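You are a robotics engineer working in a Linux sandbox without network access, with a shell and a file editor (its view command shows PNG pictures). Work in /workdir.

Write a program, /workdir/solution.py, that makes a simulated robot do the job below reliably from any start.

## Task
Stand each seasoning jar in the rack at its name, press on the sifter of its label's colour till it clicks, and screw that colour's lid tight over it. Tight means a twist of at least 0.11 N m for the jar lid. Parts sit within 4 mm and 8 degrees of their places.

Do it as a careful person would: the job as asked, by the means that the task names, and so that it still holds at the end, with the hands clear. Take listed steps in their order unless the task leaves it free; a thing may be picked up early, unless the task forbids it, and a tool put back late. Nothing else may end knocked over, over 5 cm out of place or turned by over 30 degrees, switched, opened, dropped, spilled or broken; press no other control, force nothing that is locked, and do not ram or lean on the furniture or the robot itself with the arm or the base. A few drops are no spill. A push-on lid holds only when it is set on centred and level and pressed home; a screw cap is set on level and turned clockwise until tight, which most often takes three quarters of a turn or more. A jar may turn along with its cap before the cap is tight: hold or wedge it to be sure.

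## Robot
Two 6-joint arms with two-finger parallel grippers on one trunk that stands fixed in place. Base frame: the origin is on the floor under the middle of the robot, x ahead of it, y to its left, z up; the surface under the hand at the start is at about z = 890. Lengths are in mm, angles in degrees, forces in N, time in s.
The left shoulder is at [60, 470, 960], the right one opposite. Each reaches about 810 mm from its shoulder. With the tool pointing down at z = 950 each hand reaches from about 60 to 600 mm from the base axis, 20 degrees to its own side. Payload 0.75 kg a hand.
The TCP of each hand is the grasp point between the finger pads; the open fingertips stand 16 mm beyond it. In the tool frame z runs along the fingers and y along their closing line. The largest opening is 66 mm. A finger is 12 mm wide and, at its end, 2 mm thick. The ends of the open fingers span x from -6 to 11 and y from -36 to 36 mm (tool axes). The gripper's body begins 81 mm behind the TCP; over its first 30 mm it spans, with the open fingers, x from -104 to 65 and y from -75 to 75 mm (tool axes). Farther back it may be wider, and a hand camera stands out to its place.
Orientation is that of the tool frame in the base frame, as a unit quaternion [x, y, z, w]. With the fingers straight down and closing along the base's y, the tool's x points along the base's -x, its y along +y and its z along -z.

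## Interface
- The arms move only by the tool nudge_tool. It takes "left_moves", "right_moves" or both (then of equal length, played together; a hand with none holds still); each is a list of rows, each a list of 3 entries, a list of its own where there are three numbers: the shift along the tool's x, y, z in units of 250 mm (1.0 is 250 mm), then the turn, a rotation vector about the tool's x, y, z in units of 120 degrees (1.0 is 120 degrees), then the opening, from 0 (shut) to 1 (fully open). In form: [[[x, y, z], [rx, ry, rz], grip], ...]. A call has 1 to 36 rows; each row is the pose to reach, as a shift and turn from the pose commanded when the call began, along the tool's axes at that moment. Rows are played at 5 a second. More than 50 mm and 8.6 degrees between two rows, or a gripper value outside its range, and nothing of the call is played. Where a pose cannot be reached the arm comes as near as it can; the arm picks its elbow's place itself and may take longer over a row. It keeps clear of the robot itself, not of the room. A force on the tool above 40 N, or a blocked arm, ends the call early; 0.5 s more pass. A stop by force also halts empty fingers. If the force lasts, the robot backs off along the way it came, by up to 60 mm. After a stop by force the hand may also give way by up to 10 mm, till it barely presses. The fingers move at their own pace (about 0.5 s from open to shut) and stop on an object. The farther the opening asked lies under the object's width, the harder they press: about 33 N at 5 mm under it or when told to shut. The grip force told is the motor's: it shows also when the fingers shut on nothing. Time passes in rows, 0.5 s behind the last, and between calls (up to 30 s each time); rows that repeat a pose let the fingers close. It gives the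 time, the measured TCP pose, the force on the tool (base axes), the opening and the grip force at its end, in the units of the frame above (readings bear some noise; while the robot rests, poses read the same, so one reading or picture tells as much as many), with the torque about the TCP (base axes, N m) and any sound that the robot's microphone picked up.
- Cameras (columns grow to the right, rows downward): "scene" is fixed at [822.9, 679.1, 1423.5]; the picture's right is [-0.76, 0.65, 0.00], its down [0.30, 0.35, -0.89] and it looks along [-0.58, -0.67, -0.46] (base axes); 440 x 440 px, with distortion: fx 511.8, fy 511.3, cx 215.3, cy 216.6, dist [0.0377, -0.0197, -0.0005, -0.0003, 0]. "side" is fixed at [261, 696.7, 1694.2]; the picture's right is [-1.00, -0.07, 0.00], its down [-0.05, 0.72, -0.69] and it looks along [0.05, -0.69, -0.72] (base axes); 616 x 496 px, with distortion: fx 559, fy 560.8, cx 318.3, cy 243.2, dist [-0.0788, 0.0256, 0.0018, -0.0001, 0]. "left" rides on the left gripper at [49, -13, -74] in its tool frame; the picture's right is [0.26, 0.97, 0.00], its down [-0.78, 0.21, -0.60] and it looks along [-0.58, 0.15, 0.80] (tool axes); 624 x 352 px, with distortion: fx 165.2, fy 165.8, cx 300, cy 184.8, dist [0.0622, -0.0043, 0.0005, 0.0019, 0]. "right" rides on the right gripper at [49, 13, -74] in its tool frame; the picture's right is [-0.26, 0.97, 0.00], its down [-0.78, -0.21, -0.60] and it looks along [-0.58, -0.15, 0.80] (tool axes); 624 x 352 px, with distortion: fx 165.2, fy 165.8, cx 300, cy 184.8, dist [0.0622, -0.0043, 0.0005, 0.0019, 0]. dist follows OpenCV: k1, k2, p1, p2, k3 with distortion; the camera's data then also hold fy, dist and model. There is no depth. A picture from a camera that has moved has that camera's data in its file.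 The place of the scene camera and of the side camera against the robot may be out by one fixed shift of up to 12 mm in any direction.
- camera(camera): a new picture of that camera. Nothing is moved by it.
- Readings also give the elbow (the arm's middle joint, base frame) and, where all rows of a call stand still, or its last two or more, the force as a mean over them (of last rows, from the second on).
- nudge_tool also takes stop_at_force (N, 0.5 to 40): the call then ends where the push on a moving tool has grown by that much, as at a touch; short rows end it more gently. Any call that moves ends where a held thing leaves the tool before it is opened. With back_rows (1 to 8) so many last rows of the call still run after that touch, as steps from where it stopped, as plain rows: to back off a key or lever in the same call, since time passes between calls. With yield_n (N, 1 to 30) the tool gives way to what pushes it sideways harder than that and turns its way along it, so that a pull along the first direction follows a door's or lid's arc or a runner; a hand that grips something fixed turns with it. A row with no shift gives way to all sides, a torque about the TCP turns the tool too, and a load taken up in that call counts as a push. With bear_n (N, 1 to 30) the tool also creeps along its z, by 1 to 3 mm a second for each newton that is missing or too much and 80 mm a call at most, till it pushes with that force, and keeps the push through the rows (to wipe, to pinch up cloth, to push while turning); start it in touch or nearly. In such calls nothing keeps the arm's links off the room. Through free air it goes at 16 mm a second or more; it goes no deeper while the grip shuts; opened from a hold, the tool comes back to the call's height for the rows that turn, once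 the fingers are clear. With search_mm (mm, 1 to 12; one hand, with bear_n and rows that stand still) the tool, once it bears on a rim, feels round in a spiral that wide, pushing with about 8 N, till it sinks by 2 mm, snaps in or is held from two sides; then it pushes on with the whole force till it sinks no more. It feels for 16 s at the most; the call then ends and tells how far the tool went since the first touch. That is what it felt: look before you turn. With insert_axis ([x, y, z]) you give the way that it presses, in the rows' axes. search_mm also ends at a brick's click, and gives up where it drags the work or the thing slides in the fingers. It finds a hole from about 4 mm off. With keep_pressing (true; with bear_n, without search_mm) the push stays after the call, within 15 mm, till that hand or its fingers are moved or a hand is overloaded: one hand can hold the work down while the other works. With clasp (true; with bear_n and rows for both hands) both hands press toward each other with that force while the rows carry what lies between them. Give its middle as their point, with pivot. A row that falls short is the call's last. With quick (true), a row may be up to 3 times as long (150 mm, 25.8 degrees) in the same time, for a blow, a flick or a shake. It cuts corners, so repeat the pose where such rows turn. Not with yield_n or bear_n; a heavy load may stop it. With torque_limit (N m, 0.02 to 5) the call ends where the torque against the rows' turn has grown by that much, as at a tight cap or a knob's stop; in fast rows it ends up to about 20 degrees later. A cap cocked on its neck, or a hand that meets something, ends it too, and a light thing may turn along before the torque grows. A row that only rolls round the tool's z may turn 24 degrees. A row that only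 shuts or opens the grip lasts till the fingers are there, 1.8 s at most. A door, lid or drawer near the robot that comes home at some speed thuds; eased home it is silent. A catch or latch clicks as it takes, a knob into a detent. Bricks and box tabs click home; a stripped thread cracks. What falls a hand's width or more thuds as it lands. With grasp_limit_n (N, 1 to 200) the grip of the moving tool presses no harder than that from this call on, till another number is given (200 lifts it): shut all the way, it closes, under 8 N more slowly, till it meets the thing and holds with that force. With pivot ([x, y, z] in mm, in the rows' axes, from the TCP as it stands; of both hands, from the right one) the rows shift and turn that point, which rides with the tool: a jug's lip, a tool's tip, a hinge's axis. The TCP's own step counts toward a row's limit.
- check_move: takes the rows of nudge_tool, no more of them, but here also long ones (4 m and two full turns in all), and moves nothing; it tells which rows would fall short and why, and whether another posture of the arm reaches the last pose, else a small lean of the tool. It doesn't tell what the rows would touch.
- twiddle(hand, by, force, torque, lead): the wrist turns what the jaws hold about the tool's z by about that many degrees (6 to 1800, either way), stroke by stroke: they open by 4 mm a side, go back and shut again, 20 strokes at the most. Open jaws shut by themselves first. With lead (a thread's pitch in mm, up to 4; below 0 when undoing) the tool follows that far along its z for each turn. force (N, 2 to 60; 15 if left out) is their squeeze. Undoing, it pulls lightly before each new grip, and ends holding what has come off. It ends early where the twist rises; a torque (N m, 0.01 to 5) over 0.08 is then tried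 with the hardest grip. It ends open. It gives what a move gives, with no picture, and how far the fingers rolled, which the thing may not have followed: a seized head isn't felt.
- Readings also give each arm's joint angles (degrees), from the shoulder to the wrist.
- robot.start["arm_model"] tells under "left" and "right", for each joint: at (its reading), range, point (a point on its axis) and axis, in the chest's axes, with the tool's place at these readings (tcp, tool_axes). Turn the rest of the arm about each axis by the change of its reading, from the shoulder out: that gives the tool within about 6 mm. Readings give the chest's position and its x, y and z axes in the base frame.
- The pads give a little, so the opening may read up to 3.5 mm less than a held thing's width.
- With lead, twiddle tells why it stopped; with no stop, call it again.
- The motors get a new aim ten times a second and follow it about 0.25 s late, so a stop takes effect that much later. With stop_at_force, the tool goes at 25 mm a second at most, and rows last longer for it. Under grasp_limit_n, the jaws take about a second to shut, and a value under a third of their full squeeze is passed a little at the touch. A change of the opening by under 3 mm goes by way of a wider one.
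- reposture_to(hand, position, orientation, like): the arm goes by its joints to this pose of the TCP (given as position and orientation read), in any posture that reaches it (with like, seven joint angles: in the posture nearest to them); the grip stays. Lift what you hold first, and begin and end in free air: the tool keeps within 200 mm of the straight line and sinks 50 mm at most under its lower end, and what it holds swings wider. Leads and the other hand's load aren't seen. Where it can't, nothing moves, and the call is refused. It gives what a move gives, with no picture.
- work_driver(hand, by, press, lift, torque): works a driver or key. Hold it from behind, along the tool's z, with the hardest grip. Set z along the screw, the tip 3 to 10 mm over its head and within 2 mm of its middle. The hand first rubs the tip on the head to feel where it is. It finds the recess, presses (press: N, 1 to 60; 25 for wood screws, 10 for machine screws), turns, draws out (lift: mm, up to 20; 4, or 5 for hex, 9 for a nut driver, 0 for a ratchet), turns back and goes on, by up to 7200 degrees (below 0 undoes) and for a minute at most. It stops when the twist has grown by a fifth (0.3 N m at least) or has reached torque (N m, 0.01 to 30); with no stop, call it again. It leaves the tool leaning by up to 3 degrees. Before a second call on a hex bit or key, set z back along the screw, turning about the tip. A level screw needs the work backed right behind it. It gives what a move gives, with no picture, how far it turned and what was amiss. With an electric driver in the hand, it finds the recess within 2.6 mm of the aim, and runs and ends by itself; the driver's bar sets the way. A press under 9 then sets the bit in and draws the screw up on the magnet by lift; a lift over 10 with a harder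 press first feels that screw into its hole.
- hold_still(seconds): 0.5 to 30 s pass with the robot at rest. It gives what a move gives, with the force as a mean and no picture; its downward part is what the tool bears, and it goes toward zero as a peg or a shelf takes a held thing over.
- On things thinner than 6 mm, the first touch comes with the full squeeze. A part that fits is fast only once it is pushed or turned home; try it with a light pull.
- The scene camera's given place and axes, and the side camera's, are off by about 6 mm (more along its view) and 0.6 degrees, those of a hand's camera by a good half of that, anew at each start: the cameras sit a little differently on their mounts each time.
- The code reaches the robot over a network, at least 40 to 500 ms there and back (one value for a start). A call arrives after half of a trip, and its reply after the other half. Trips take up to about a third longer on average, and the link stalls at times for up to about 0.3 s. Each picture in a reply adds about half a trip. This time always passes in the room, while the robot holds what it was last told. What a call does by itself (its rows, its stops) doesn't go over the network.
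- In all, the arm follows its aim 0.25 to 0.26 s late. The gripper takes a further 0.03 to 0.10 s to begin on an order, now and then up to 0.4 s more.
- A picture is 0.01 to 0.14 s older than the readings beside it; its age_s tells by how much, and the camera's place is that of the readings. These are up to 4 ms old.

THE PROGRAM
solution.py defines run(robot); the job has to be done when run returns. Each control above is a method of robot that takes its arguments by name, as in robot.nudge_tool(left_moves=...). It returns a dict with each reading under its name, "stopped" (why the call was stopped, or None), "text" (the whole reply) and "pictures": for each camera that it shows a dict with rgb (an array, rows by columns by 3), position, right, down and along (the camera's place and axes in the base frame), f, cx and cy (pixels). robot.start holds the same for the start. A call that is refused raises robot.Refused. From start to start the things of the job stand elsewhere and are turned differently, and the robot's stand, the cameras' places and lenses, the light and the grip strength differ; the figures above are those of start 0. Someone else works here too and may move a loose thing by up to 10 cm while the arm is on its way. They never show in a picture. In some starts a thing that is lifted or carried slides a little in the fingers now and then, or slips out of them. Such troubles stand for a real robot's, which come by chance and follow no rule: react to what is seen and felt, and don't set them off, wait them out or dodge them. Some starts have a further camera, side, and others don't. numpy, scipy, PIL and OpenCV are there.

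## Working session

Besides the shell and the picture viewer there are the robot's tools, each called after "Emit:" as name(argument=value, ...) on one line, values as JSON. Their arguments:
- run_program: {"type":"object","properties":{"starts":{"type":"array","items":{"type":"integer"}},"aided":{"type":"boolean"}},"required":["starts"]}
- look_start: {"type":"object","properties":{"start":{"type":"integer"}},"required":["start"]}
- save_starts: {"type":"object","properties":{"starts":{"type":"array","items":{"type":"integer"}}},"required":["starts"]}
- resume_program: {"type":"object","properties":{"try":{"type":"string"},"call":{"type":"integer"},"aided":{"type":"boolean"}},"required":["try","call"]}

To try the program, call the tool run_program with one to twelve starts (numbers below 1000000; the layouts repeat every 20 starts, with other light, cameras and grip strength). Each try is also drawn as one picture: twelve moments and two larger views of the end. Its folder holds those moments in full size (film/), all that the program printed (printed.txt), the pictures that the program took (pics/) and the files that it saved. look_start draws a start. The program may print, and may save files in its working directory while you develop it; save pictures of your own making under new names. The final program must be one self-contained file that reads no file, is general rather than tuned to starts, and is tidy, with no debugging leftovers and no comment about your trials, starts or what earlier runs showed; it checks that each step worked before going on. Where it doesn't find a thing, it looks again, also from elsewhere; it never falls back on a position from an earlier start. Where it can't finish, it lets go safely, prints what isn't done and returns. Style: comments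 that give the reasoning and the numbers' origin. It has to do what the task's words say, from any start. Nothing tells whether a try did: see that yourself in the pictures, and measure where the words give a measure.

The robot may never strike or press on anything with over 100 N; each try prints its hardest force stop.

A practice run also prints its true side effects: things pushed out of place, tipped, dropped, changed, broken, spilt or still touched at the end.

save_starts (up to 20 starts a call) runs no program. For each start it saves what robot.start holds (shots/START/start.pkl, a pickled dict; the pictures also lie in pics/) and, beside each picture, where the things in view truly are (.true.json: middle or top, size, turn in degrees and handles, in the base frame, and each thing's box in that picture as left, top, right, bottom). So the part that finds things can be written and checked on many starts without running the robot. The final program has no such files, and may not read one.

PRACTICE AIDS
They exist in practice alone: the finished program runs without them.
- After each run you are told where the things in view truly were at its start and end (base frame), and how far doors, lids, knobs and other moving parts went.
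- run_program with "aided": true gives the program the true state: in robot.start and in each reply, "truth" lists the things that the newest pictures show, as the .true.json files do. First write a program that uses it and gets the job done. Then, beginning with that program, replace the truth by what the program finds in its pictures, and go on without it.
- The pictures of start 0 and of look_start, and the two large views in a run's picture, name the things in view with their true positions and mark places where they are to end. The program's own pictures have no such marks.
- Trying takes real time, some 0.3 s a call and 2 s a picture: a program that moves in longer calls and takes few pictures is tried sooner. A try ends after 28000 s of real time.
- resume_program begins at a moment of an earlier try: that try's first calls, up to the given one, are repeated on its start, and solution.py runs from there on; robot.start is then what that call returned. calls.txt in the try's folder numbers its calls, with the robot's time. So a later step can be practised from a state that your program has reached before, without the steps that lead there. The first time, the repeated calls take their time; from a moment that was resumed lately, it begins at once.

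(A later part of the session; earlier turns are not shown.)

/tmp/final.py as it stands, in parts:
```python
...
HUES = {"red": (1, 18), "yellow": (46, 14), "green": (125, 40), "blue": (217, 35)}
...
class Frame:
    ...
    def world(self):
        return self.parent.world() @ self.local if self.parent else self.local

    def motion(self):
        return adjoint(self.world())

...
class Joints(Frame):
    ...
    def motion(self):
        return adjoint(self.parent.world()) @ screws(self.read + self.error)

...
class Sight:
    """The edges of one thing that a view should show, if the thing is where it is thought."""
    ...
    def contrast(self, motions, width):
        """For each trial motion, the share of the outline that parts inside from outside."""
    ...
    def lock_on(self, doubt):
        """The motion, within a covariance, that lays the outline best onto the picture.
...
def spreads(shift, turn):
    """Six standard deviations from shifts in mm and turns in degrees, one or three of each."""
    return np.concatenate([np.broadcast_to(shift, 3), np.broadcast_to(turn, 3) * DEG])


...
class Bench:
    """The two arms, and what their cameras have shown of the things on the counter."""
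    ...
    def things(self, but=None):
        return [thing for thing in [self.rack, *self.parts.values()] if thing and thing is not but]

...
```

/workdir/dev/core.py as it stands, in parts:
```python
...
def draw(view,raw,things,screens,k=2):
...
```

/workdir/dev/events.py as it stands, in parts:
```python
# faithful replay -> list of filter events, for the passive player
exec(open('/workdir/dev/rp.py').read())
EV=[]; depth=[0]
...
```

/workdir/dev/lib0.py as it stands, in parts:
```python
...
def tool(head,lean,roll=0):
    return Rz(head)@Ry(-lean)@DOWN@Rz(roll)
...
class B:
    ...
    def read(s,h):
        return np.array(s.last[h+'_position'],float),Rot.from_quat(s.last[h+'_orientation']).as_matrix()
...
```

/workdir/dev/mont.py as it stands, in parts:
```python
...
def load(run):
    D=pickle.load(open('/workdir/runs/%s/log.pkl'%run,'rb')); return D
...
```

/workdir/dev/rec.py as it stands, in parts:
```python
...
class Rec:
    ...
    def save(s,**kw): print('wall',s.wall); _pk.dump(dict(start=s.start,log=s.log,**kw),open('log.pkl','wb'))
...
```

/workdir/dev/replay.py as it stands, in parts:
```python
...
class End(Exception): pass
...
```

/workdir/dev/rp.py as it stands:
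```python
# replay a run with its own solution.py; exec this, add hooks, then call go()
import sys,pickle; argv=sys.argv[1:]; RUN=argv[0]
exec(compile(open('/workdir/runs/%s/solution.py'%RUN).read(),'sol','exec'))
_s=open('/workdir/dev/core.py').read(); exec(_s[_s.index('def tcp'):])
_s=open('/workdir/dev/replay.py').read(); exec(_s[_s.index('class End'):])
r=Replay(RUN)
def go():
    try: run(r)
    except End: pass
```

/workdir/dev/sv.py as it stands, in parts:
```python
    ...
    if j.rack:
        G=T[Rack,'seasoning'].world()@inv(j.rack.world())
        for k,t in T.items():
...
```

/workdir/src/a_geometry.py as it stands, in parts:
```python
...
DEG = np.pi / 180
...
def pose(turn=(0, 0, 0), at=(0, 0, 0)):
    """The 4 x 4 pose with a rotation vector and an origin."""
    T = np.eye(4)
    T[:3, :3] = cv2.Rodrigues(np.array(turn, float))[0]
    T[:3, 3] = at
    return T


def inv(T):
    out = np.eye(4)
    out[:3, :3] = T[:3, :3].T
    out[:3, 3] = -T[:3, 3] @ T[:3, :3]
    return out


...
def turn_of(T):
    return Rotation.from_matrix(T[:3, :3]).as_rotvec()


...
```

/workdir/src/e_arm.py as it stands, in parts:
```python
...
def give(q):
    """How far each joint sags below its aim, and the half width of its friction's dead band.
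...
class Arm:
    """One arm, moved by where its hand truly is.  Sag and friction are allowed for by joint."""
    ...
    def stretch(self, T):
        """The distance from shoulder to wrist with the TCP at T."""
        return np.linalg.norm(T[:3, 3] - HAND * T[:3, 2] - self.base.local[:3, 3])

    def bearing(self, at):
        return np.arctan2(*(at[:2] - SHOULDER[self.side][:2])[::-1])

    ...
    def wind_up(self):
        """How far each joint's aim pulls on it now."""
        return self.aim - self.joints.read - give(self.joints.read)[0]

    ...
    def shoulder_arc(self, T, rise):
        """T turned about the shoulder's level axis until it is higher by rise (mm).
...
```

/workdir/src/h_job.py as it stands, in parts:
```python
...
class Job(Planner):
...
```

```bash
cd /workdir && cat > /tmp/q3.py <<'E'
exec(open('/workdir/dev/rp.py').read())
R=[]; _l=Bench.look; _p=Arm.picture; rng=np.random.default_rng(0)
def pic(s): s.view=_p(s); return s.view
Arm.picture=pic
def fit(v,t,sc):
    S=Sight(v,t,sc)
    return (S.contrast(np.zeros((1,6)),1.5)[0],S.weights.sum()) if S.share else (0,0)
def look(s,a):
    _l(s,a)
    if not a.calibrated: return
    sc=s.things()+[a.fingers]
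    for t in s.things():
        if t.shown>.15:
            c,L=fit(a.view,t,sc); loc=t.local; W=t.world()
            an=rng.uniform(0,7); d=rng.uniform(6,30); t.local=loc@pose((0,0,rng.normal()*.2*isinstance(t,Jar)),(d*np.cos(an),d*np.sin(an),0))
            S=Sight(a.view,t,sc); c2=L2=0
            if S.share:
                root=t.motion()*spreads((1.5,1.5,0),(0,0,2)); c2=S.contrast(S.lock_on(root@root.T)[None],1.5)[0]; L2=S.weights.sum()
            t.local=loc
            R.append((len(r.log),['Rack','Jar','Sifter','Lid'].index(type(t).__name__),(list(HUES)+['seasoning']).index(t.colour),t is a.load,t.parent is not None,t.shown,t.seen,c,L,c2,L2,d))
Bench.look=look
go(); np.save('/tmp/f_%s.npy'%RUN,R)
E
export OMP_NUM_THREADS=1 OPENBLAS_NUM_THREADS=1; time (echo 121 126 129 130 131 132 133 134 | tr ' ' '\n' | xargs -P2 -I{} python3 /tmp/q3.py 016_start{})
cat > /tmp/q4.py <<'E'
import numpy as np,glob
np.set_printoptions(precision=2,suppress=True,linewidth=200)
R=np.vstack([np.load(f) for f in glob.glob('/tmp/f_016*.npy')]); F=R[:,7]*R[:,8]/(R[:,8]+6); G=R[:,9]*R[:,10]/(R[:,10]+6)
for k,n in enumerate(['Rack','Jar','Sifter','Lid']):
    for nm,m in (('held',R[:,3]==1),('placed',(R[:,3]==0)&(R[:,4]==1)),('loose',R[:,4]==0)):
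        for lo,hi in((.15,.5),(.5,1)):
            q=m&(R[:,1]==k)&(R[:,5]>lo)&(R[:,5]<=hi)
            if q.sum()>5: print('%6s %6s shown>%.2f n%4d'%(n,nm,lo,q.sum()),'seen',np.percentile(R[q,6],[1,5,20,50]),'fit',np.percentile(F[q],[1,5,20,50]),'contr',np.percentile(R[q,7],[1,5,20,50]),'displaced fit',np.percentile(G[q],[50,80,95]))
E
python3 /tmp/q4.py
```

```text
cpu 48
309 press sifter yellow - the yellow sifter does not fit the yellow jar
cpu 49
70 rack jar green - the green jar has been moved
329 press sifter red - the red sifter does not click
cpu 46
40 rack jar blue - the blue jar has been moved
66 rack jar blue - the blue jar left the fingers
cpu 51
191 rack jar red - the red jar jams in its pocket
231 rack jar red - the red jar jams in its pocket
cpu 58
40 rack jar blue - the blue jar is not where it was thought to be
cpu 57
177 rack jar red - the red jar jams in its pocket
cpu 44
125 rack jar blue - the blue jar does not fit the seasoning rack
144 rack jar blue - the seasoning rack is not where it was thought to be
378 rack jar red - the red jar jams in its pocket
cpu 68
  Rack  loose shown>0.15 n 885 seen [0.25 0.43 0.67 0.83] fit [0.33 0.61 0.77 0.84] contr [0.35 0.66 0.81 0.88] displaced fit [0.33 0.58 0.81]
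  Rack  loose shown>0.50 n 248 seen [0.49 0.63 0.75 0.89] fit [0.74 0.79 0.85 0.91] contr [0.78 0.81 0.88 0.94] displaced fit [0.31 0.58 0.86]
   Jar   held shown>0.50 n 313 seen [0.46 0.6  0.78 0.84] fit [0.62 0.72 0.8  0.9 ] contr [0.68 0.8  0.89 0.99] displaced fit [0.24 0.41 0.55]
   Jar placed shown>0.15 n 789 seen [0.   0.   0.33 0.62] fit [0.12 0.28 0.46 0.62] contr [0.2  0.42 0.71 0.96] displaced fit [0.25 0.43 0.63]
   Jar placed shown>0.50 n1474 seen [0.2  0.43 0.63 0.79] fit [0.54 0.68 0.8  0.86] contr [0.6  0.78 0.91 0.97] displaced fit [0.29 0.47 0.8 ]
   Jar  loose shown>0.15 n  31 seen [0.15 0.3  0.62 0.81] fit [0.   0.18 0.45 0.61] contr [0.01 0.3  0.76 0.97] displaced fit [0.27 0.45 0.6 ]
   Jar  loose shown>0.50 n 273 seen [0.   0.12 0.58 0.76] fit [0.01 0.5  0.69 0.8 ] contr [0.01 0.58 0.8  0.96] displaced fit [0.24 0.43 0.67]
Sifter   held shown>0.15 n  50 seen [0.68 0.74 0.81 0.92] fit [0.57 0.68 0.75 0.76] contr [0.73 0.89 0.96 0.99] displaced fit [0.14 0.59 0.76]
Sifter   held shown>0.50 n 145 seen [0.63 0.72 0.79 0.92] fit [0.63 0.69 0.76 0.86] contr [0.71 0.78 0.86 0.97] displaced fit [0.11 0.61 0.83]
Sifter placed shown>0.15 n 382 seen [0.09 0.38 0.74 0.94] fit [0.04 0.4  0.55 0.63] contr [0.07 0.68 0.93 1.  ] displaced fit [0.26 0.53 0.7 ]
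Sifter placed shown>0.50 n 192 seen [0.31 0.63 0.8  0.94] fit [0.42 0.61 0.64 0.79] contr [0.71 0.85 0.99 1.  ] displaced fit [0.22 0.5  0.84]
Sifter  loose shown>0.15 n 271 seen [0.66 0.72 0.87 1.  ] fit [0.37 0.49 0.57 0.66] contr [0.71 0.79 0.89 1.  ] displaced fit [0.07 0.31 0.64]
Sifter  loose shown>0.50 n 534 seen [0.77 0.83 0.91 0.98] fit [0.6  0.67 0.74 0.82] contr [0.76 0.83 0.91 1.  ] displaced fit [0.13 0.44 0.82]
   Lid   held shown>0.50 n 222 seen [0.5  0.56 0.64 0.72] fit [0.52 0.56 0.66 0.76] contr [0.56 0.61 0.72 0.82] displaced fit [0.11 0.3  0.77]
   Lid placed shown>0.15 n 240 seen [0.12 0.27 0.47 0.71] fit [0.2  0.44 0.58 0.69] contr [0.24 0.5  0.69 0.87] displaced fit [0.14 0.48 0.74]
   Lid placed shown>0.50 n 528 seen [0.47 0.58 0.68 0.77] fit [0.56 0.65 0.73 0.79] contr [0.61 0.71 0.8  0.88] displaced fit [0.19 0.52 0.82]
   Lid  loose shown>0.15 n 337 seen [0.22 0.67 0.92 1.  ] fit [0.3  0.46 0.56 0.68] contr [0.47 0.7  0.85 1.  ] displaced fit [0.15 0.5  0.7 ]
   Lid  loose shown>0.50 n 828 seen [0.73 0.85 0.94 1.  ] fit [0.54 0.66 0.74 0.82] contr [0.64 0.77 0.87 0.98] displaced fit [0.17 0.51 0.81]
real	3m50.806s
user	7m6.361s
sys	0m4.024s
```

```bash
cd /workdir && s(){ awk -v a=$2 -v b=$3 '$1>=a && $1<=b' runs/016_start$1/trace.txt | cut -c1-200; echo; }; s 134 56 150
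```

```text
56 settle 1.8 stretch 559
57 look l sR9/1 bJ8/10 yL10/6 bL9/10 rL10/10 gL9/8 | (425.6 -81.3 926.0 y-6.7 t0.8) e-t [ 2.3  4.2 -0. ] z965.0 y-97.0 t1
58 settle 1.0 stretch 559
59 look l sR9/1 bJ8/10 yL10/7 bL9/10 rL10/10 gL8/8 | (426.1 -80.6 925.7 y-7.3 t0.8) e-t [ 2.6  4.6 -0.3] z965.0 y-98.0 t1
59 lined True off [ 0.4 -1.   7.7]
60 dip 5.2 (427.4 -80.6 922.8 y-7.3 t1.1) e-t [ 2.7  4.5 -0.2] z962.0 y-98.0 t1 F [1.2, -0.1, 2.5]
67 settle 3.5 stretch 560
68 look l sR9/1 bJ8/10 yL10/6 bL10/10 rL10/10 gL9/8 | (425.0 -81.4 927.1 y-6.6 t0.7) e-t [3.  5.  0.1] z966.0 y-97.0 t1
74 settle 1.0 stretch 560
75 look l sR9/1 bJ8/10 yL10/7 bL10/10 rL10/10 gL9/8 | (426.0 -80.0 927.1 y-6.2 t0.5) e-t [3.  5.3 0.1] z966.0 y-97.0 t1
75 lined True off [ 0.2 -0.9  9.1]
76 dip 6.6 (424.3 -79.6 915.5 y-6.2 t0.9) e-t [2.8 5.2 0.5] z954.0 y-97.0 t1 F [-5.5, 7.1, -1.3]
83 settle 1.9 stretch 559
84 look l sR9/1 bJ8/10 yL10/7 bL10/10 rL10/10 gL8/8 | (426.4 -79.3 923.8 y-7.0 t0.5) e-t [ 3.1  5.8 -0.2] z963.0 y-98.0 t1
85 settle 0.5 stretch 559
86 look l sR9/1 bJ8/10 yL10/7 bL10/10 rL10/10 gL9/8 | (426.8 -80.3 924.1 y-6.9 t0.7) e-t [2.5 6.1 0.1] z963.0 y-98.0 t1
86 lined True off [ 0.1 -0.6  6.1]
87 dip 3.6 (426.2 -78.8 917.0 y-6.6 t0.2) e-t [3.3 6.1 0. ] z956.0 y-97.0 t0 F [-8.2, 11.6, -3.8]
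88 dip 7.0 (427.1 -80.4 915.6 y-6.6 t0.1) e-t [ 3.1  5.7 -0.4] z955.0 y-97.0 t0 F [1.2, -0.4, 4.8]
89 look l sR9/2 bJ8/10 yL10/8 bL9/10 rL10/10 gL8/10 | (427.3 -80.2 915.7 y-6.5 t0.1) e-t [ 3.3  5.8 -0.3] z955.0 y-97.0 t0
90 settle 0.9 stretch 559
91 look l sR9/1 bJ8/10 yL10/7 bL10/10 rL10/10 gL8/9 | (425.9 -77.4 922.4 y-6.4 t0.1) e-t [2.8 5.7 0.4] z961.0 y-97.0 t0
91 lined True off [ 0.3 -0.   4.4]
92 dip 1.9 (424.9 -77.3 918.5 y-6.5 t0.2) e-t [ 3.   5.8 -0.5] z958.0 y-97.0 t0 F [-3.6, 5.7, -2.4]
93 dip 8.5 (425.5 -77.3 915.5 y-6.5 t0.2) e-t [3.6 5.7 0.5] z954.0 y-97.0 t0 F [-1.7, 3.2, 0.9]
94 look l bJ8/10 yL10/7 bL9/10 rL10/10 gL8/10 | (425.7 -77.5 915.1 y-6.5 t0.2) e-t [3.8 5.5 0.1] z954.0 y-97.0 t0
101 settle 1.2 stretch 558
102 look l sR10/1 bJ8/10 yL9/7 bL10/10 rL10/10 gL9/7 | (427.0 -79.1 927.2 y-5.5 t1.2) e-t [3.  6.7 0.1] z966.0 y-96.0 t1
103 settle 0.4 stretch 558
104 look l sR10/1 bJ7/10 yL10/7 bL10/10 rL10/10 gL9/8 | (426.8 -78.4 924.4 y-6.1 t0.7) e-t [3.7 6.1 0.4] z963.0 y-97.0 t1
104 lined True off [ 0.2 -0.5  6.4]
105 dip 3.9 (427.5 -79.8 924.3 y-6.2 t1.0) e-t [3.3 6.9 0.3] z963.0 y-97.0 t1 F [-2.9, 3.7, 0.7]
112 settle 0.9 stretch 562
113 look l sR9/1 bJ8/10 yL9/7 bL10/10 rL10/10 gL8/8 | (428.2 -80.5 923.4 y-6.3 t0.3) e-t [3.1 6.7 0.4] z962.0 y-97.0 t0
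113 lined True off [ 0.2 -0.8  5.4]
114 dip 2.9 (428.6 -81.5 921.2 y-6.2 t0.5) e-t [3.4 6.7 0.2] z960.0 y-97.0 t0 F [-6.0, 11.2, -3.8]
121 settle 1.1 stretch 556
122 look l sR10/1 bJ8/10 yL10/7 bL10/10 rL10/10 gL9/8 | (425.7 -75.7 926.1 y-6.5 t0.7) e-t [3.3 6.7 0.1] z965.0 y-97.0 t1
122 lined True off [0.  0.2 8.1]
123 dip 5.6 (426.7 -76.9 925.7 y-6.2 t1.0) e-t [4.2 6.6 0.7] z964.0 y-92.0 t1 F [-1.0, 0.5, 1.4]
124 dip 15.7 (427.1 -77.7 917.0 y-6.2 t0.6) e-t [4.  6.7 1. ] z955.0 y-91.0 t1 F [-1.0, 1.9, 3.6]
125 look l sR10/1 bJ8/10 yL10/8 bL9/10 rL10/10 gL8/10 | (427.1 -77.9 916.2 y-1.0 t1.2) e-t [3.9 6.9 0.2] z955.0 y-91.0 t1
125 !!TROUBLE rack_jar the blue jar does not fit the seasoning rack
125 -- put_aside left
125 -- set_down left 
127 look l rJ0/10 yS9/10 bS9/10 bJ7/10 | (362.5 203.2 903.4 y-6.4 t0.7) e-t [1.1 6.5 0.4] z942.0 y-97.0 t1
127 settle 0.6 stretch 329
129 look l rJ3/6 yS8/10 bS7/10 bJ8/10 | (362.1 202.9 889.9 y-5.9 t0.2) e-t [ 1.   6.9 -0.1] z929.0 y-97.0 t0
129 -- release left   
133 look l sR0/4 yS9/10 bS8/10 bJ8/10
133 ===== rack_jar blue time 170.5
133 plan left lean 40 turn 90 spot None
133 -- pick left blue jar 
135 look l sR0/3 yS9/10 bS9/10 bJ7/10 gJ7/6
135    at (362.1 202.8 890.0 y-6.9 t0.0) e-t [1.1 6.8 0. ] z929.0 y-97.0 t0 pinch [-19.7  16.5 115.2]
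136 settle 0.8 stretch 346
138 look l sR0/1 rJ2/7 yS8/10 bS8/10 bJ8/10
138    at (362.1 203.0 890.0 y-6.4 t0.0) e-t [1.1 7.  0. ] z929.0 y-97.0 t0 pinch [-1.8 -1.  70.1]
139 settle 0.7 stretch 318
140 shut 36.0 33.1
142 look l rJ0/10 yS9/10 bS8/10 bJ7/10 | (364.0 205.1 909.0 y-5.5 t0.4) e-t [0.9 6.8 0. ] z948.0 y-96.0 t0
142 -- put_in left  seasoning rack  
144 look l sR0/1 bJ7/10 yL8/7 bL10/10 rL10/10 gL9/7 | (427.0 -76.5 936.6 y-5.9 t0.6) e-t [2.9 7.9 0.6] z975.0 y-97.0 t0
144 !!TROUBLE rack_jar the seasoning rack is not where it was thought to be
144 -- put_aside left
144 -- set_down left 
146 look l yS7/10 bS9/10 bJ7/10 gJ10/6 | (369.4 262.7 905.7 y-6.5 t0.4) e-t [ 0.3  7.5 -0.3] z945.0 y-97.0 t0
146 settle 0.9 stretch 308
148 look l rJ7/2 yS7/10 bS8/10 bJ7/10 gJ10/6 | (369.9 263.2 890.2 y-6.5 t0.6) e-t [-0.   7.7  0.2] z929.0 y-97.0 t0
148 -- release left   
```

```bash
cd /workdir && s(){ awk -v a=$2 -v b=$3 '$1>=a && $1<=b' runs/016_start$1/trace.txt | grep -v settle | cut -c1-200; echo; }; s 131 175 232; s 133 160 178; s 134 362 379; s 127 575 600
```

```text
182 look l sR9/3 yJ8/9 bJ4/3 gJ6/7 rJ7/10 | (547.0 199.5 926.2 y88.7 t1.0) e-t [-9.3  2.1  3.2] z962.0 y-1.0 t1
184 look l sR8/3 yJ8/9 bJ5/3 gJ7/7 rJ8/10 | (546.9 200.7 927.0 y89.3 t0.7) e-t [-9.5  2.   4. ] z962.0 y0.0 t1
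184 lined True off [0.4 0.5 9. ]
185 dip 6.5 (546.2 201.2 922.4 y89.7 t0.3) e-t [-9.8  1.4  3.4] z958.0 y0.0 t1 F [-6.6, 3.7, -2.0]
186 dip 12.4 (545.7 200.5 912.1 y89.6 t0.8) e-t [-9.7  1.5  4.1] z947.0 y0.0 t3 F [-2.7, 1.5, -0.2]
187 look l sR8/2 yJ9/9 gJ7/7 rJ8/10 | (545.6 200.1 912.1 y89.4 t1.3) e-t [-9.6  1.6  4.1] z947.0 y0.0 t3
191 look l sR8/2 yJ8/9 gJ8/7 rJ4/10 | (551.4 196.6 906.4 y87.0 t1.7) e-t [-6.3 -0.5  4.4] z941.0 y0.0 t7
191 !!TROUBLE rack_jar the red jar jams in its pocket
191 -- put_aside left
191 -- set_down left 
193 look l rS9/3 bS9/10 yS9/9 rJ5/10 | (422.7 360.1 906.4 y85.6 t1.9) e-t [-7.5  1.1  4.4] z941.0 y-3.0 t7
198 look l bS10/6 yS9/4 rJ4/10 | (440.9 354.4 900.0 y86.6 t3.6) e-t [-2.3 -1.6  5.9] z933.0 y0.0 t14
198 -- release left   
202 look l sR5/3 rS10/3 bS10/4 rJ2/8
202 ===== rack_jar red time 278.3
202 plan left lean 25 turn 180 spot None
202 -- pick left red jar 
204 look l rS9/10 bS9/10 yS8/10 rJ9/10
204    at (429.3 357.9 890.0 y91.1 t0.0) e-t [-1.7 -1.1  0. ] z929.0 y2.0 t0 pinch [  7.   15.8 115.9]
207 look l rS10/3 bS9/10 yS9/10 rJ7/10
207    at (429.2 359.6 890.0 y91.0 t0.0) e-t [-1.8  0.6  0. ] z929.0 y2.0 t0 pinch [-0.   0.8 69.6]
208 shut 35.9 23.1
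210 look l rS10/7 bS9/10 yS9/10 rJ7/10 | (429.6 360.3 910.8 y91.2 t0.5) e-t [-2.7  0.1  1.8] z948.0 y2.0 t0
210 -- put_in left  seasoning rack  
212 look l sR9/4 yJ7/7 bJ7/3 gJ8/7 rJ9/10 | (548.3 195.0 940.5 y89.8 t1.2) e-t [-5.5 -0.3  4.5] z975.0 y0.0 t0
218 look l sR9/3 yJ8/9 bJ3/3 gJ7/7 rJ8/10 | (551.2 198.1 925.9 y89.7 t1.5) e-t [-5.8  0.2  4.8] z960.0 y0.0 t1
218 lined True off [ 0.4 -0.   7.9]
219 dip 5.4 (552.3 197.4 924.3 y89.7 t1.5) e-t [-5.8 -0.5  4.3] z959.0 y0.0 t1 F [-6.3, 3.3, -1.4]
224 look l sR9/4 yJ7/9 bJ6/3 gJ6/7 rJ8/10 | (550.5 197.7 927.0 y89.4 t0.6) e-t [-5.8 -0.   5. ] z961.0 y0.0 t1
224 lined True off [-0.2 -0.5  9. ]
225 dip 6.5 (550.0 198.0 921.7 y89.4 t0.1) e-t [-5.   0.1  4.7] z956.0 y0.0 t2 F [-7.6, 3.9, -2.4]
226 dip 11.7 (550.8 199.7 910.6 y89.5 t1.0) e-t [-4.6 -0.6  4.6] z945.0 y0.0 t4 F [-3.4, 2.3, -0.8]
227 look l sR9/3 yJ9/9 gJ7/4 rJ6/10 | (548.8 199.6 910.2 y89.3 t3.1) e-t [-5.3 -1.1  4.1] z945.0 y0.0 t4
231 look l sR8/2 yJ9/9 gJ6/4 rJ5/10 | (556.5 196.4 909.5 y88.4 t0.7) e-t [-2.5 -2.1  6.5] z942.0 y0.0 t11
231 !!TROUBLE rack_jar the red jar jams in its pocket
231 -- put_aside left
231 -- set_down left 

162 look l rJ6/10 yS9/5 bS9/10
162    at (415.2 281.9 890.0 y-37.5 t0.0) e-t [-3.8  0.9  0. ] z929.0 y52.0 t0 pinch [-1.1 -0.3 69.3]
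163 shut 35.7 32.9
165 look l rJ5/10 rS10/4 yS9/5 bS9/10 | (414.1 281.6 906.6 y-37.8 t0.5) e-t [-3.7  1.4  0.6] z945.0 y52.0 t0
165 -- put_in left  seasoning rack  
167 look l sR9/3 rJ5/10 bJ6/3 yJ8/10 gJ6/7 | (427.4 157.8 940.6 y-3.5 t1.2) e-t [-4.4  2.   1.6] z978.0 y85.0 t1
170 look l sR9/3 rJ6/10 bJ6/3 yJ8/10 gJ8/7 | (428.6 156.7 925.9 y-4.4 t1.5) e-t [-4.4  1.9  1.9] z963.0 y84.0 t2
170 lined True off [0.7 0.3 7.9]
171 dip 5.4 (428.6 157.4 921.8 y-4.5 t1.2) e-t [-4.3  1.3  2.8] z958.0 y84.0 t2 F [-2.2, 1.8, 0.7]
172 dip 11.8 (428.0 158.7 908.8 y-4.6 t1.3) e-t [-4.2  1.9  2.8] z945.0 y84.0 t1 F [-2.3, 1.5, 0.6]
173 look l sR9/3 rJ8/10 bJ6/2 yJ8/9 gJ8/7 | (427.1 159.1 908.9 y-4.9 t1.2) e-t [-4.7  2.3  2.9] z945.0 y84.0 t1
177 look l sR9/2 rJ8/10 yJ8/9 gJ8/7 | (426.6 157.9 904.0 y-5.4 t2.5) e-t [-4.9  2.2  2.9] z940.0 y84.0 t3
177 !!TROUBLE rack_jar the red jar jams in its pocket
177 -- put_aside left
177 -- set_down left 

362 dip 16.1 (492.4 77.2 925.6 y84.0 t0.1) e-t [-0.6  7.3  7.6] z957.0 y83.0 t8 F [-7.5, 8.0, 9.9]
363 look l sR9/2 rJ4/10 bJ5/2 yJ8/10 gJ8/7 | (491.1 77.2 926.3 y82.4 t1.0) e-t [-1.3  7.3  8.3] z957.0 y83.0 t8
371 look l sR9/2 rJ4/10 bJ5/2 yJ8/10 gJ8/7 | (490.7 78.3 924.2 y83.4 t0.9) e-t [-1.9  8.3  9.2] z954.0 y84.0 t7
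371 lined True off [0.3 0.1 6.2]
372 dip 3.7 (491.1 77.9 923.8 y83.0 t1.2) e-t [-1.7  7.8  8.8] z954.0 y83.0 t7 F [-0.5, 0.4, 3.2]
373 dip 13.8 (490.1 78.8 911.9 y82.7 t1.1) e-t [-1.2  8.   8.8] z942.0 y83.0 t9 F [-9.0, 7.7, 0.5]
374 look l sR9/2 rJ8/10 yJ8/10 gJ8/7 | (485.3 81.1 911.5 y83.5 t4.5) e-t [-3.3  9.2  8.4] z942.0 y83.0 t9
378 look l sR8/2 rJ4/10 yJ8/10 gJ9/7 | (490.0 77.7 911.8 y81.5 t2.1) e-t [-0.9  6.7  7.8] z943.0 y83.0 t11
378 !!TROUBLE rack_jar the red jar jams in its pocket
378 -- put_aside left
378 -- set_down left 

578 look r rJ8/8 yL9/4 rL7/8 | (462.0 77.3 988.4 y-28.5 t2.1) e-t [ 0.8 -0.1  0.9] z1001.0 y-39.0 t1
578 lined True off [-0.6 -0.8 22.7]
579 dip 4.3 (460.7 78.3 984.0 y-28.6 t2.1) e-t [ 0.5 -0.2  0.5] z997.0 y-39.0 t1 F [3.2, 4.6, 3.0]
582 look r rJ7/8 yL8/4 rL6/8 | (462.1 78.3 989.1 y-28.2 t2.1) e-t [ 0.8 -0.1  0.6] z1002.0 y-39.0 t1
585 look r rJ8/8 yL8/4 rL6/8 | (462.4 77.7 989.1 y-28.7 t2.1) e-t [ 1.1 -0.8  0.6] z1002.0 y-40.0 t1
585 lined True off [-0.2 -0.4 23.4]
586 dip 5.0 (462.7 78.4 980.8 y-28.9 t1.5) e-t [0.6 0.1 0.3] z994.0 y-40.0 t1 F [-8.7, -11.9, -3.5]
587 dip 16.6 (463.4 79.4 967.9 y-29.2 t0.8) e-t [1.4 0.2 0.4] z981.0 y-40.0 t2 F [-10.4, -14.1, -1.6]
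588 look r rJ7/10 yL9/4 rL7/8 | (463.5 79.1 967.8 y-29.2 t0.8) e-t [ 1.6 -0.1  0.3] z981.0 y-40.0 t2
592 look r rJ2/10 yL9/4 rL7/6 | (466.6 82.0 969.4 y-29.7 t1.3) e-t [ 1.8 -0.3 -0.1] z983.0 y-40.0 t2
592 !!TROUBLE screw_lid the red lid does not reach the thread
592 -- put_aside right
592 -- set_down right 
594 look r sR4/6 bS10/4 bJ4/10 bL8/6 yL8/4 rL9/8 gL10/3 | (358.7 -283.1 901.8 y-8.1 t0.3) e-t [ 1.7  0.9 -0.7] z916.0 y-19.0 t2
596 look r sR3/6 bS10/4 bJ4/10 bL7/5 yL7/4 rL9/8 gL10/3 | (358.6 -281.8 889.9 y-8.2 t0.5) e-t [ 1.5  1.3 -0.6] z904.0 y-19.0 t1
596 -- release right   
600 look r sR4/6 bS9/7 bJ5/10 bL7/5 yL8/5 rL10/10 gL9/6
```

```bash
cd /workdir && cat > dev/ov3.py <<'E'
# overlay with the run's own code: ov3.py RUN n1,n2 [x0,y0,x1,y1] [zoom]
exec(open('/workdir/dev/rp.py').read())
want=[int(a) for a in argv[1].split(',')]; ims=[]; K=int(argv[3]) if len(argv)>3 else 2
_pic=Arm.picture
def pic(s): s.view=_pic(s); return s.view
Arm.picture=pic
_look=Bench.look
def look(s,a):
    _look(s,a); n=len(r.log)
    if n in want:
        raw=np.clip(a.view.rgb*200,0,255).astype(np.uint8)
        im=draw(a.view,raw,[t for t in s.things() if t.shown]+[a.fingers],s.things()+[a.fingers],K)
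        if len(argv)>2: x0,y0,x1,y1=[K*int(x) for x in argv[2].split(',')]; im=im[y0:y1,x0:x1].copy()
        cv2.putText(im,str(n),(5,30),0,1,(0,255,255),2); ims.append(im)
    if n>=max(want): raise End()
Bench.look=look
go()
nc=2 if ims[0].shape[1]>560 else 3
while len(ims)%nc: ims.append(ims[0]*0)
M=np.vstack([np.hstack(ims[i:i+nc]) for i in range(0,len(ims),nc)])
if M.shape[1]>1700: M=cv2.resize(M,None,fx=1700/M.shape[1],fy=1700/M.shape[1],interpolation=cv2.INTER_AREA)
cv2.imwrite('/tmp/m_%s.png'%RUN[-3:],M)
E
export OMP_NUM_THREADS=1 OPENBLAS_NUM_THREADS=1; python3 dev/ov3.py 016_start131 207,210,212,218,227,231 220,20,400,180 3 & python3 dev/ov3.py 016_start134 44,57,89,144 & wait
python3 - <<'E'
import pickle
D=pickle.load(open('/workdir/runs/016_start134/log.pkl','rb')); last=None
for i,e in enumerate(D['log'][:200]):
    for t in e[2].get('truth',[]):
        if t['name']=='seasoning rack' and t['centre']!=last: last=t['centre']; print(i+1,e[0],t['centre'],t['yaw'])
E
awk '$1>=34 && $1<=57' runs/016_start134/trace.txt | cut -c1-180
```

```text
125 rack jar blue - the blue jar does not fit the seasoning rack
cpu 14
191 rack jar red - the red jar jams in its pocket
cpu 15
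1 nudge_tool [428.0, 24.0, 904.0] -97.0
131 nudge_tool [466.0, -34.0, 904.0] -97.0
34 look r 
34 ===== rack_jar blue time 56.7
34 plan left lean 40 turn 90 spot None
34 -- pick left blue jar 
37 look l sR6/3 rJ0/10 yS8/10 bS10/10 bJ7/10 yJ10/1 gJ8/8
37    at (350.6 229.1 890.0 y-5.8 t0.0) e-t [1.6 3.1 0. ] z929.0 y-95.0 t0 pinch [-18.9  17.2 114.7]
38 settle 0.5 stretch 325
40 look l sR5/1 rJ2/8 rS9/9 yS8/10 bS8/10 bJ7/10 gJ7/6
40    at (350.7 229.9 890.0 y-5.9 t0.0) e-t [1.7 3.9 0. ] z929.0 y-95.0 t0 pinch [-0.6 -1.1 68.3]
44 settle 0.6 stretch 296
45 shut 36.0 32.7
47 look l yS8/10 bS9/10 bJ7/10 gJ7/7 | (350.5 231.7 908.4 y-4.9 t1.0) e-t [ 2.7  3.1 -0.6] z948.0 y-95.0 t1
47 -- put_in left  seasoning rack  
49 look l bJ8/10 yL9/7 bL10/10 rL10/10 gL10/6 | (429.6 -79.8 937.3 y-6.1 t0.7) e-t [2.8 3.6 0.3] z976.0 y-97.0 t1
56 settle 1.8 stretch 559
57 look l sR9/1 bJ8/10 yL10/6 bL9/10 rL10/10 gL9/8 | (425.6 -81.3 926.0 y-6.7 t0.8) e-t [ 2.3  4.2 -0. ] z965.0 y-97.0 t1
```

View /tmp/m_131.png

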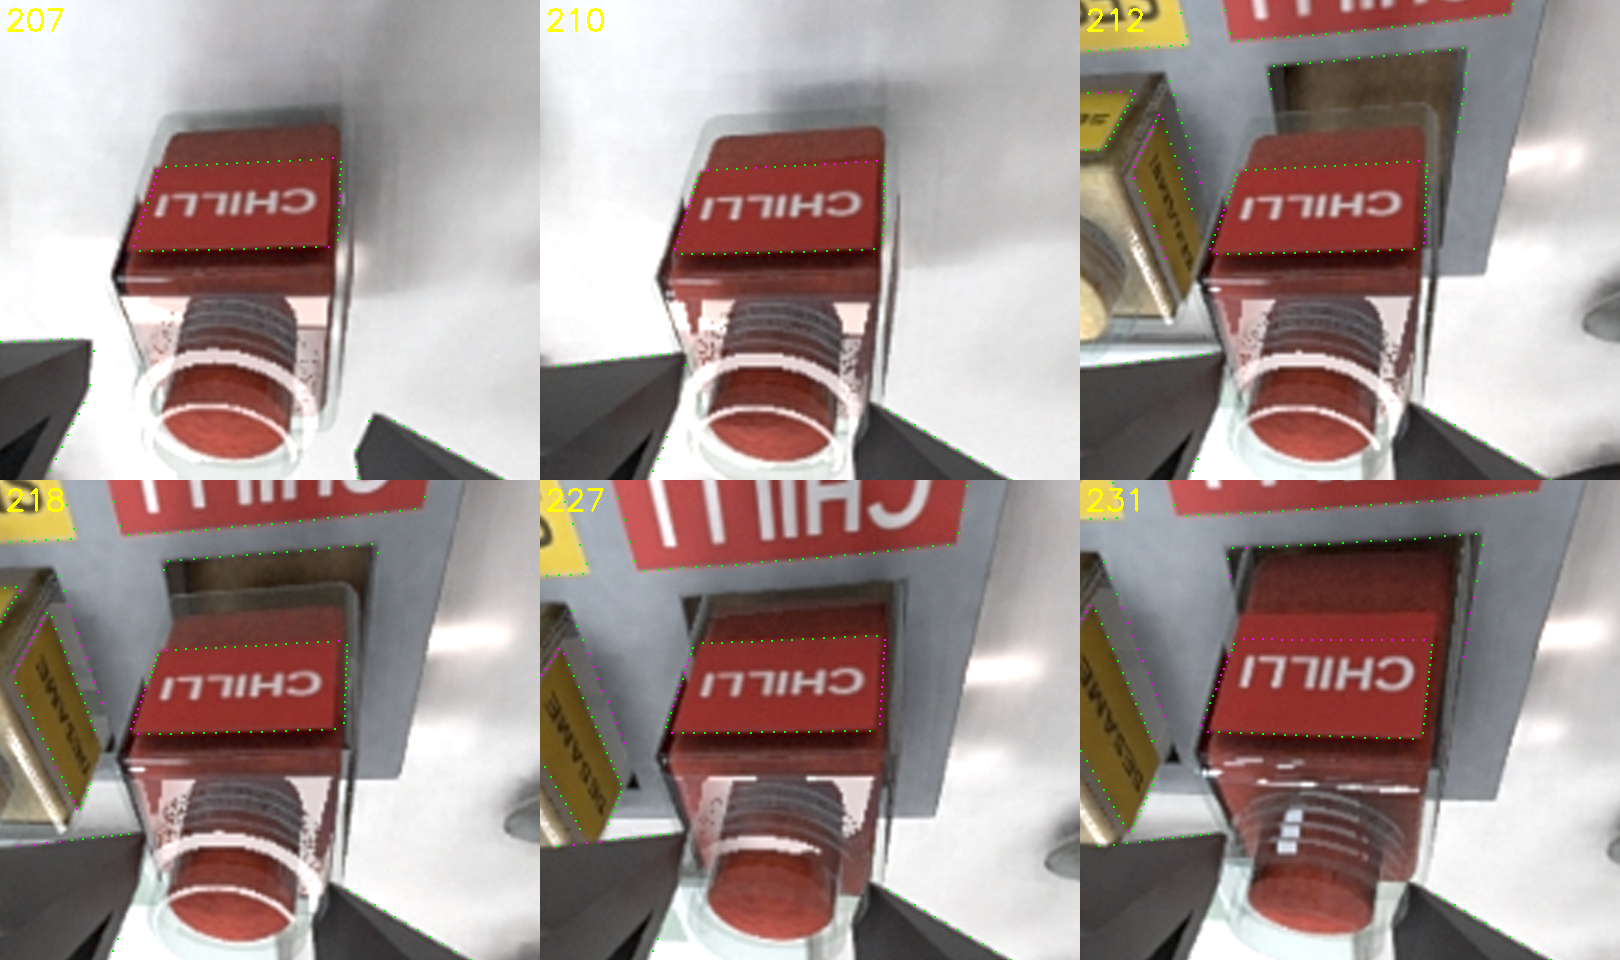

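View /tmp/m_134.png

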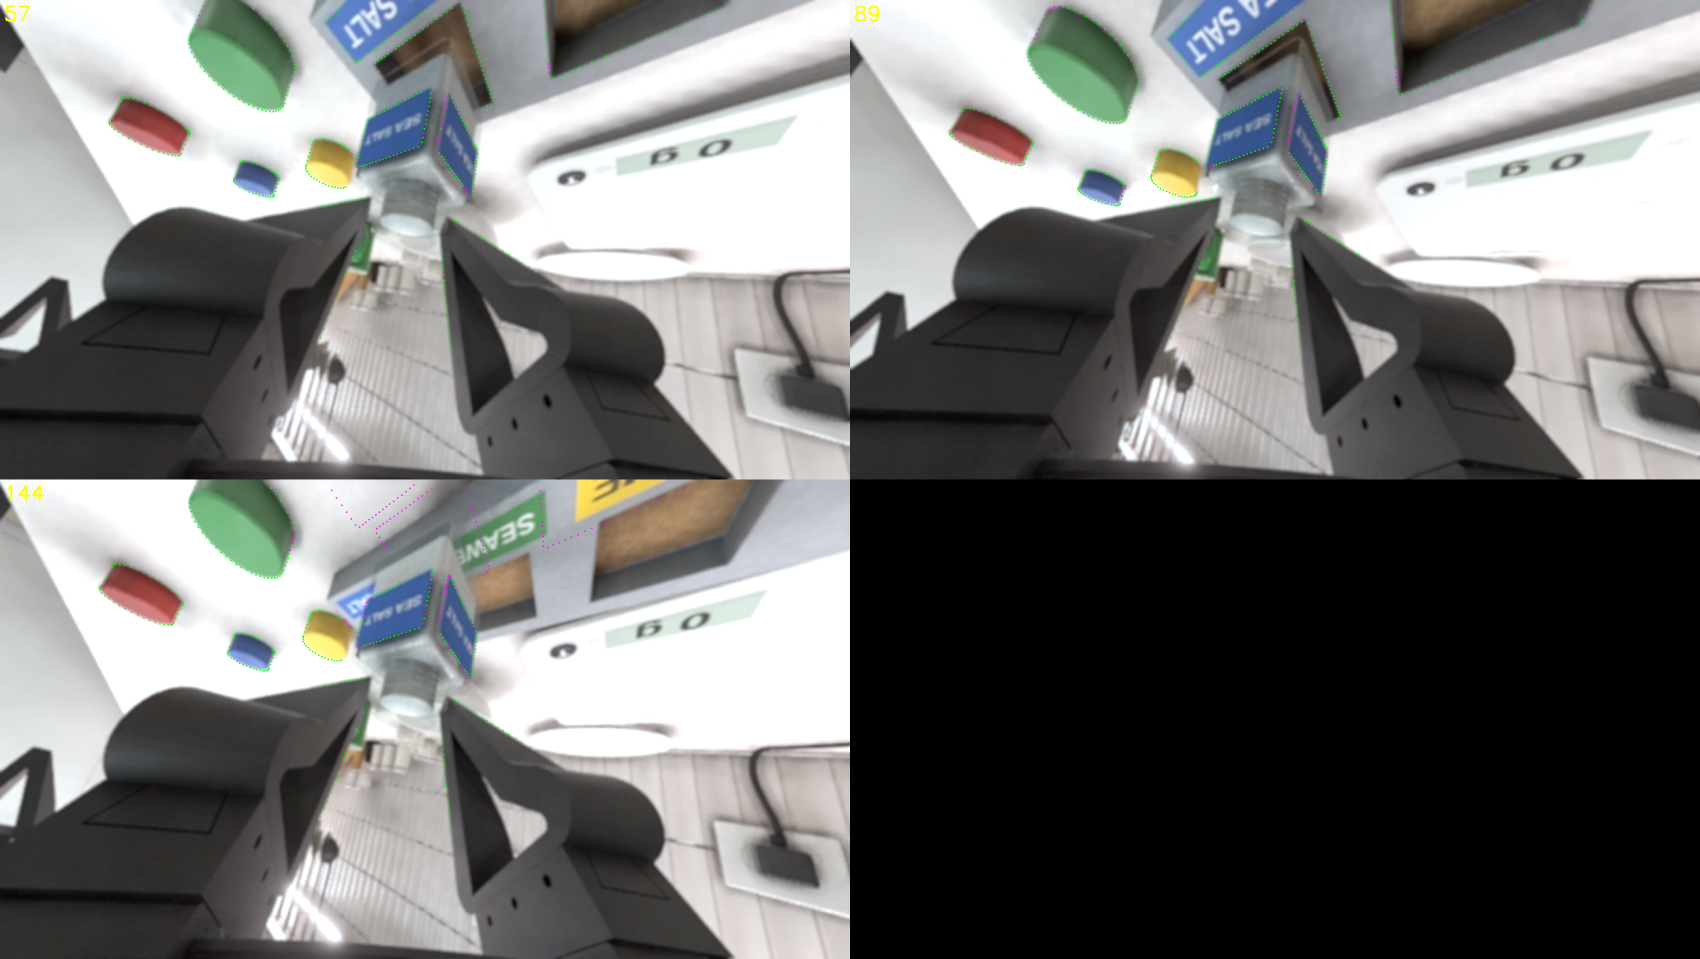

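```bash
cd /workdir && cat > /tmp/q5.py <<'E'
exec(open('/workdir/dev/rp.py').read())
C=[];DP=[]; _c=Job.check; _d=Arm.dip; cnt={}
def check(s,a,p,doubt):
    held=p is a.load; L0=p.local.copy()
    try: _c(s,a,p,doubt)
    finally:
        if held:
            y=L0[1,:3].copy(); y[2]=0; y/=np.linalg.norm(y); F=pose((0,0,np.arctan2(y[1],y[0])-np.pi/2),(0,0,p.pinch))
            M=inv(F)@inv(L0)@p.local@F; k=cnt[p]=cnt.get(p,0)+1
            C.append((len(r.log),['Jar','Sifter','Lid'].index(type(p).__name__),list(HUES).index(p.colour),k,doubt[0],*M[:3,3],*turn_of(M)/DEG))
        else: cnt[p]=0
def dip(s,by,onward=False):
    q=s.joints.read.copy(); T=s.load.world(); w=s.wind_up()/give(q)[1]; _d(s,by,onward); N=s.load.world(); dz=(T-N)[2,3]
    d=(N-s.shoulder_arc(T,-dz))[:2,3]; b=s.bearing(T[:3,3]); 
    DP.append((len(r.log),['Jar','Sifter','Lid'].index(type(s.load).__name__),onward,by,dz,d@(np.cos(b),np.sin(b)),d@(-np.sin(b),np.cos(b)),*(s.joints.read-q)/DEG,*w,s.stretch(s.tool.world())))
Job.check=check; Arm.dip=dip
go(); pickle.dump((C,DP),open('/tmp/g_%s.pkl'%RUN,'wb'))
E
export OMP_NUM_THREADS=1 OPENBLAS_NUM_THREADS=1; time (echo 121 122 126 127 129 130 131 132 133 134 135 | tr ' ' '\n' | xargs -P2 -I{} python3 /tmp/q5.py 016_start{} >/dev/null)
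cat > /tmp/q6.py <<'E'
import numpy as np,glob,pickle
np.set_printoptions(precision=2,suppress=True,linewidth=200)
X=[(f[-7:-4],pickle.load(open(f,'rb'))) for f in sorted(glob.glob('/tmp/g_016*.pkl'))]
C=np.vstack([x[0] for _,x in X]); D=np.vstack([x[1] for _,x in X]); rs=lambda a:1.48*np.median(np.abs(a-np.median(a,0)),0)
for k,n in enumerate(['Jar','Sifter','Lid']):
    for nm,m in (('first',C[:,3]==1),('carried',(C[:,3]>1)&(C[:,4]==2)),('dipped',C[:,4]==1),('lined',C[:,4]<.5)):
        q=m&(C[:,1]==k)&((C[:,2]>0)|(k>0)); print('%6s %8s %3d'%(n,nm,q.sum()),'med',np.median(C[q,5:],0),'rstd',rs(C[q,5:]),'max',np.abs(C[q,5:]).max(0))
for on in (0,1):
  for k in range(3):
    q=(D[:,2]==on)&(D[:,1]==k); print('onward',on,k,q.sum(),'dz-by, rad, tan mean',np.mean([D[q,4]-D[q,3],D[q,5],D[q,6]],1),'std',np.std([D[q,4]-D[q,3],D[q,5],D[q,6]],1),'dq mean',D[q,7:13].mean(0),'std',D[q,7:13].std(0))
q=D[:,2]==0
for j in range(6): print(j,'corr wind/dq %.2f'%np.corrcoef(D[q,13+j],D[q,7+j])[0,1],[ '%.2f(%d)'%(D[q&(D[:,13+j]>a)&(D[:,13+j]<=a+.5),7+j].mean(),(q&(D[:,13+j]>a)&(D[:,13+j]<=a+.5)).sum()) for a in(-1.01,-.51,-.01,.51) if (q&(D[:,13+j]>a)&(D[:,13+j]<=a+.5)).any()])
for nm,(c,d) in X:
    d=np.array(d); c=np.array(c); print(nm,'first dips',(d[:,2]==0).sum(),'onward',(d[:,2]==1).sum(),'lined looks',(c[:,4]<.5).sum(),'drift rms',np.sqrt((d[d[:,2]==0][:,5:7]**2).mean(0)))
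E
python3 /tmp/q6.py
```

```text
   Jar    first  37 med [ 0.41 -0.14 -0.18  0.09  0.04  0.17] rstd [0.42 0.97 0.35 0.58 0.36 0.42] max [1.83 2.78 3.34 1.27 1.21 1.04]
   Jar  carried  39 med [-0.15 -0.   -0.04  0.   -0.02  0.01] rstd [0.52 0.17 0.62 0.23 0.34 0.18] max [1.9  0.89 4.11 0.98 0.94 3.89]
   Jar   dipped  78 med [ 0.03  0.   -0.06 -0.    0.08  0.01] rstd [0.21 0.07 0.23 0.13 0.24 0.15] max [1.76 1.39 2.35 0.6  6.23 5.18]
   Jar    lined  96 med [ 0.    0.   -0.02 -0.    0.   -0.  ] rstd [0.07 0.03 0.07 0.04 0.04 0.06] max [0.4  0.23 0.47 0.27 0.2  1.49]
Sifter    first  45 med [ 0.73  0.14 -0.07  0.12 -0.71 -0.  ] rstd [0.48 0.64 0.37 0.34 0.25 0.  ] max [2.48 4.   1.   1.39 1.64 0.  ]
Sifter  carried  47 med [ 0.09 -0.   -0.14  0.   -0.12  0.  ] rstd [0.2  0.06 0.21 0.28 0.36 0.  ] max [1.27 0.42 6.23 1.81 2.71 0.01]
Sifter   dipped  75 med [ 0.05  0.   -0.06 -0.05 -0.37  0.  ] rstd [0.11 0.11 0.14 0.3  0.43 0.  ] max [0.62 0.49 0.55 1.39 3.27 0.02]
Sifter    lined  96 med [ 0.    0.01 -0.05  0.01 -0.22  0.  ] rstd [0.11 0.05 0.1  0.14 0.36 0.  ] max [0.82 0.46 0.32 0.73 1.41 0.01]
   Lid    first  59 med [ 0.1   0.07  0.08 -0.04 -0.94 -0.  ] rstd [0.64 0.72 0.27 0.38 0.48 0.  ] max [2.45 2.38 2.27 1.53 2.53 0.01]
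   Lid  carried  60 med [-0.18  0.04 -0.09 -0.11 -0.72 -0.  ] rstd [0.3  0.17 0.15 0.55 0.76 0.  ] max [1.11 0.6  1.06 1.43 2.5  0.01]
   Lid   dipped 109 med [ 0.04 -0.    0.02  0.03  0.1  -0.  ] rstd [0.17 0.14 0.14 0.33 0.53 0.  ] max [2.32 0.98 0.72 2.03 6.82 0.02]
   Lid    lined  83 med [-0.03  0.01 -0.01 -0.02 -0.1  -0.  ] rstd [0.11 0.07 0.05 0.12 0.19 0.  ] max [0.65 0.25 0.39 0.62 1.87 0.01]
onward 0 0 97 dz-by, rad, tan mean [-1.42  0.22  0.05] std [2.27 0.96 0.72] dq mean [-0.01  0.28  0.08  0.04 -0.14 -0.03] std [0.03 0.24 0.18 0.19 0.26 0.23]
onward 0 1 78 dz-by, rad, tan mean [-0.77  0.1  -0.  ] std [2.09 0.82 0.57] dq mean [ 0.    0.29  0.1  -0.01 -0.14  0.02] std [0.03 0.2  0.24 0.19 0.27 0.24]
onward 0 2 63 dz-by, rad, tan mean [-0.67 -0.33  0.01] std [2.12 0.89 0.75] dq mean [ 0.01  0.28  0.09 -0.02 -0.03  0.  ] std [0.03 0.22 0.2  0.19 0.26 0.2 ]
onward 1 0 66 dz-by, rad, tan mean [-2.42  0.31 -0.01] std [4.33 1.05 0.71] dq mean [ 0.    0.96 -0.01 -0.03 -0.06  0.03] std [0.04 0.42 0.15 0.16 0.24 0.16]
onward 1 1 73 dz-by, rad, tan mean [-1.7   0.31  0.07] std [2.17 0.7  0.56] dq mean [ 0.    0.78 -0.01  0.02 -0.09 -0.02] std [0.04 0.31 0.15 0.14 0.25 0.11]
onward 1 2 49 dz-by, rad, tan mean [-3.04  0.76  0.04] std [3.79 0.96 0.58] dq mean [ 0.01  1.82 -0.07 -0.02 -0.14  0.01] std [0.04 0.47 0.21 0.14 0.2  0.16]
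0 corr wind/dq 0.54 ['-0.02(73)', '-0.00(55)', '0.01(44)', '0.02(63)']
1 corr wind/dq 0.33 ['0.23(124)', '0.24(29)', '0.38(14)', '0.38(69)']
2 corr wind/dq 0.45 ['-0.05(37)', '0.05(68)', '0.10(79)', '0.21(54)']
3 corr wind/dq 0.51 ['-0.12(53)', '-0.05(56)', '0.01(50)', '0.13(75)']
4 corr wind/dq 0.40 ['-0.24(65)', '-0.18(45)', '-0.09(39)', '0.01(89)']
5 corr wind/dq 0.65 ['-0.15(110)', '-0.06(19)', '0.07(26)', '0.17(82)']
121 first dips 19 onward 13 lined looks 30 drift rms [0.9  0.68]
122 first dips 21 onward 16 lined looks 24 drift rms [1.13 0.39]
126 first dips 27 onward 23 lined looks 35 drift rms [0.86 0.47]
127 first dips 20 onward 14 lined looks 26 drift rms [0.78 1.06]
129 first dips 20 onward 16 lined looks 27 drift rms [1.   0.68]
130 first dips 19 onward 16 lined looks 27 drift rms [0.82 0.87]
131 first dips 19 onward 17 lined looks 32 drift rms [0.78 0.61]
132 first dips 25 onward 15 lined looks 31 drift rms [1.29 0.89]
133 first dips 19 onward 16 lined looks 23 drift rms [0.73 0.59]
134 first dips 32 onward 25 lined looks 50 drift rms [0.92 0.52]
135 first dips 17 onward 17 lined looks 22 drift rms [0.61 0.53]
real	4m7.552s
user	7m59.101s
sys	0m6.278s
```

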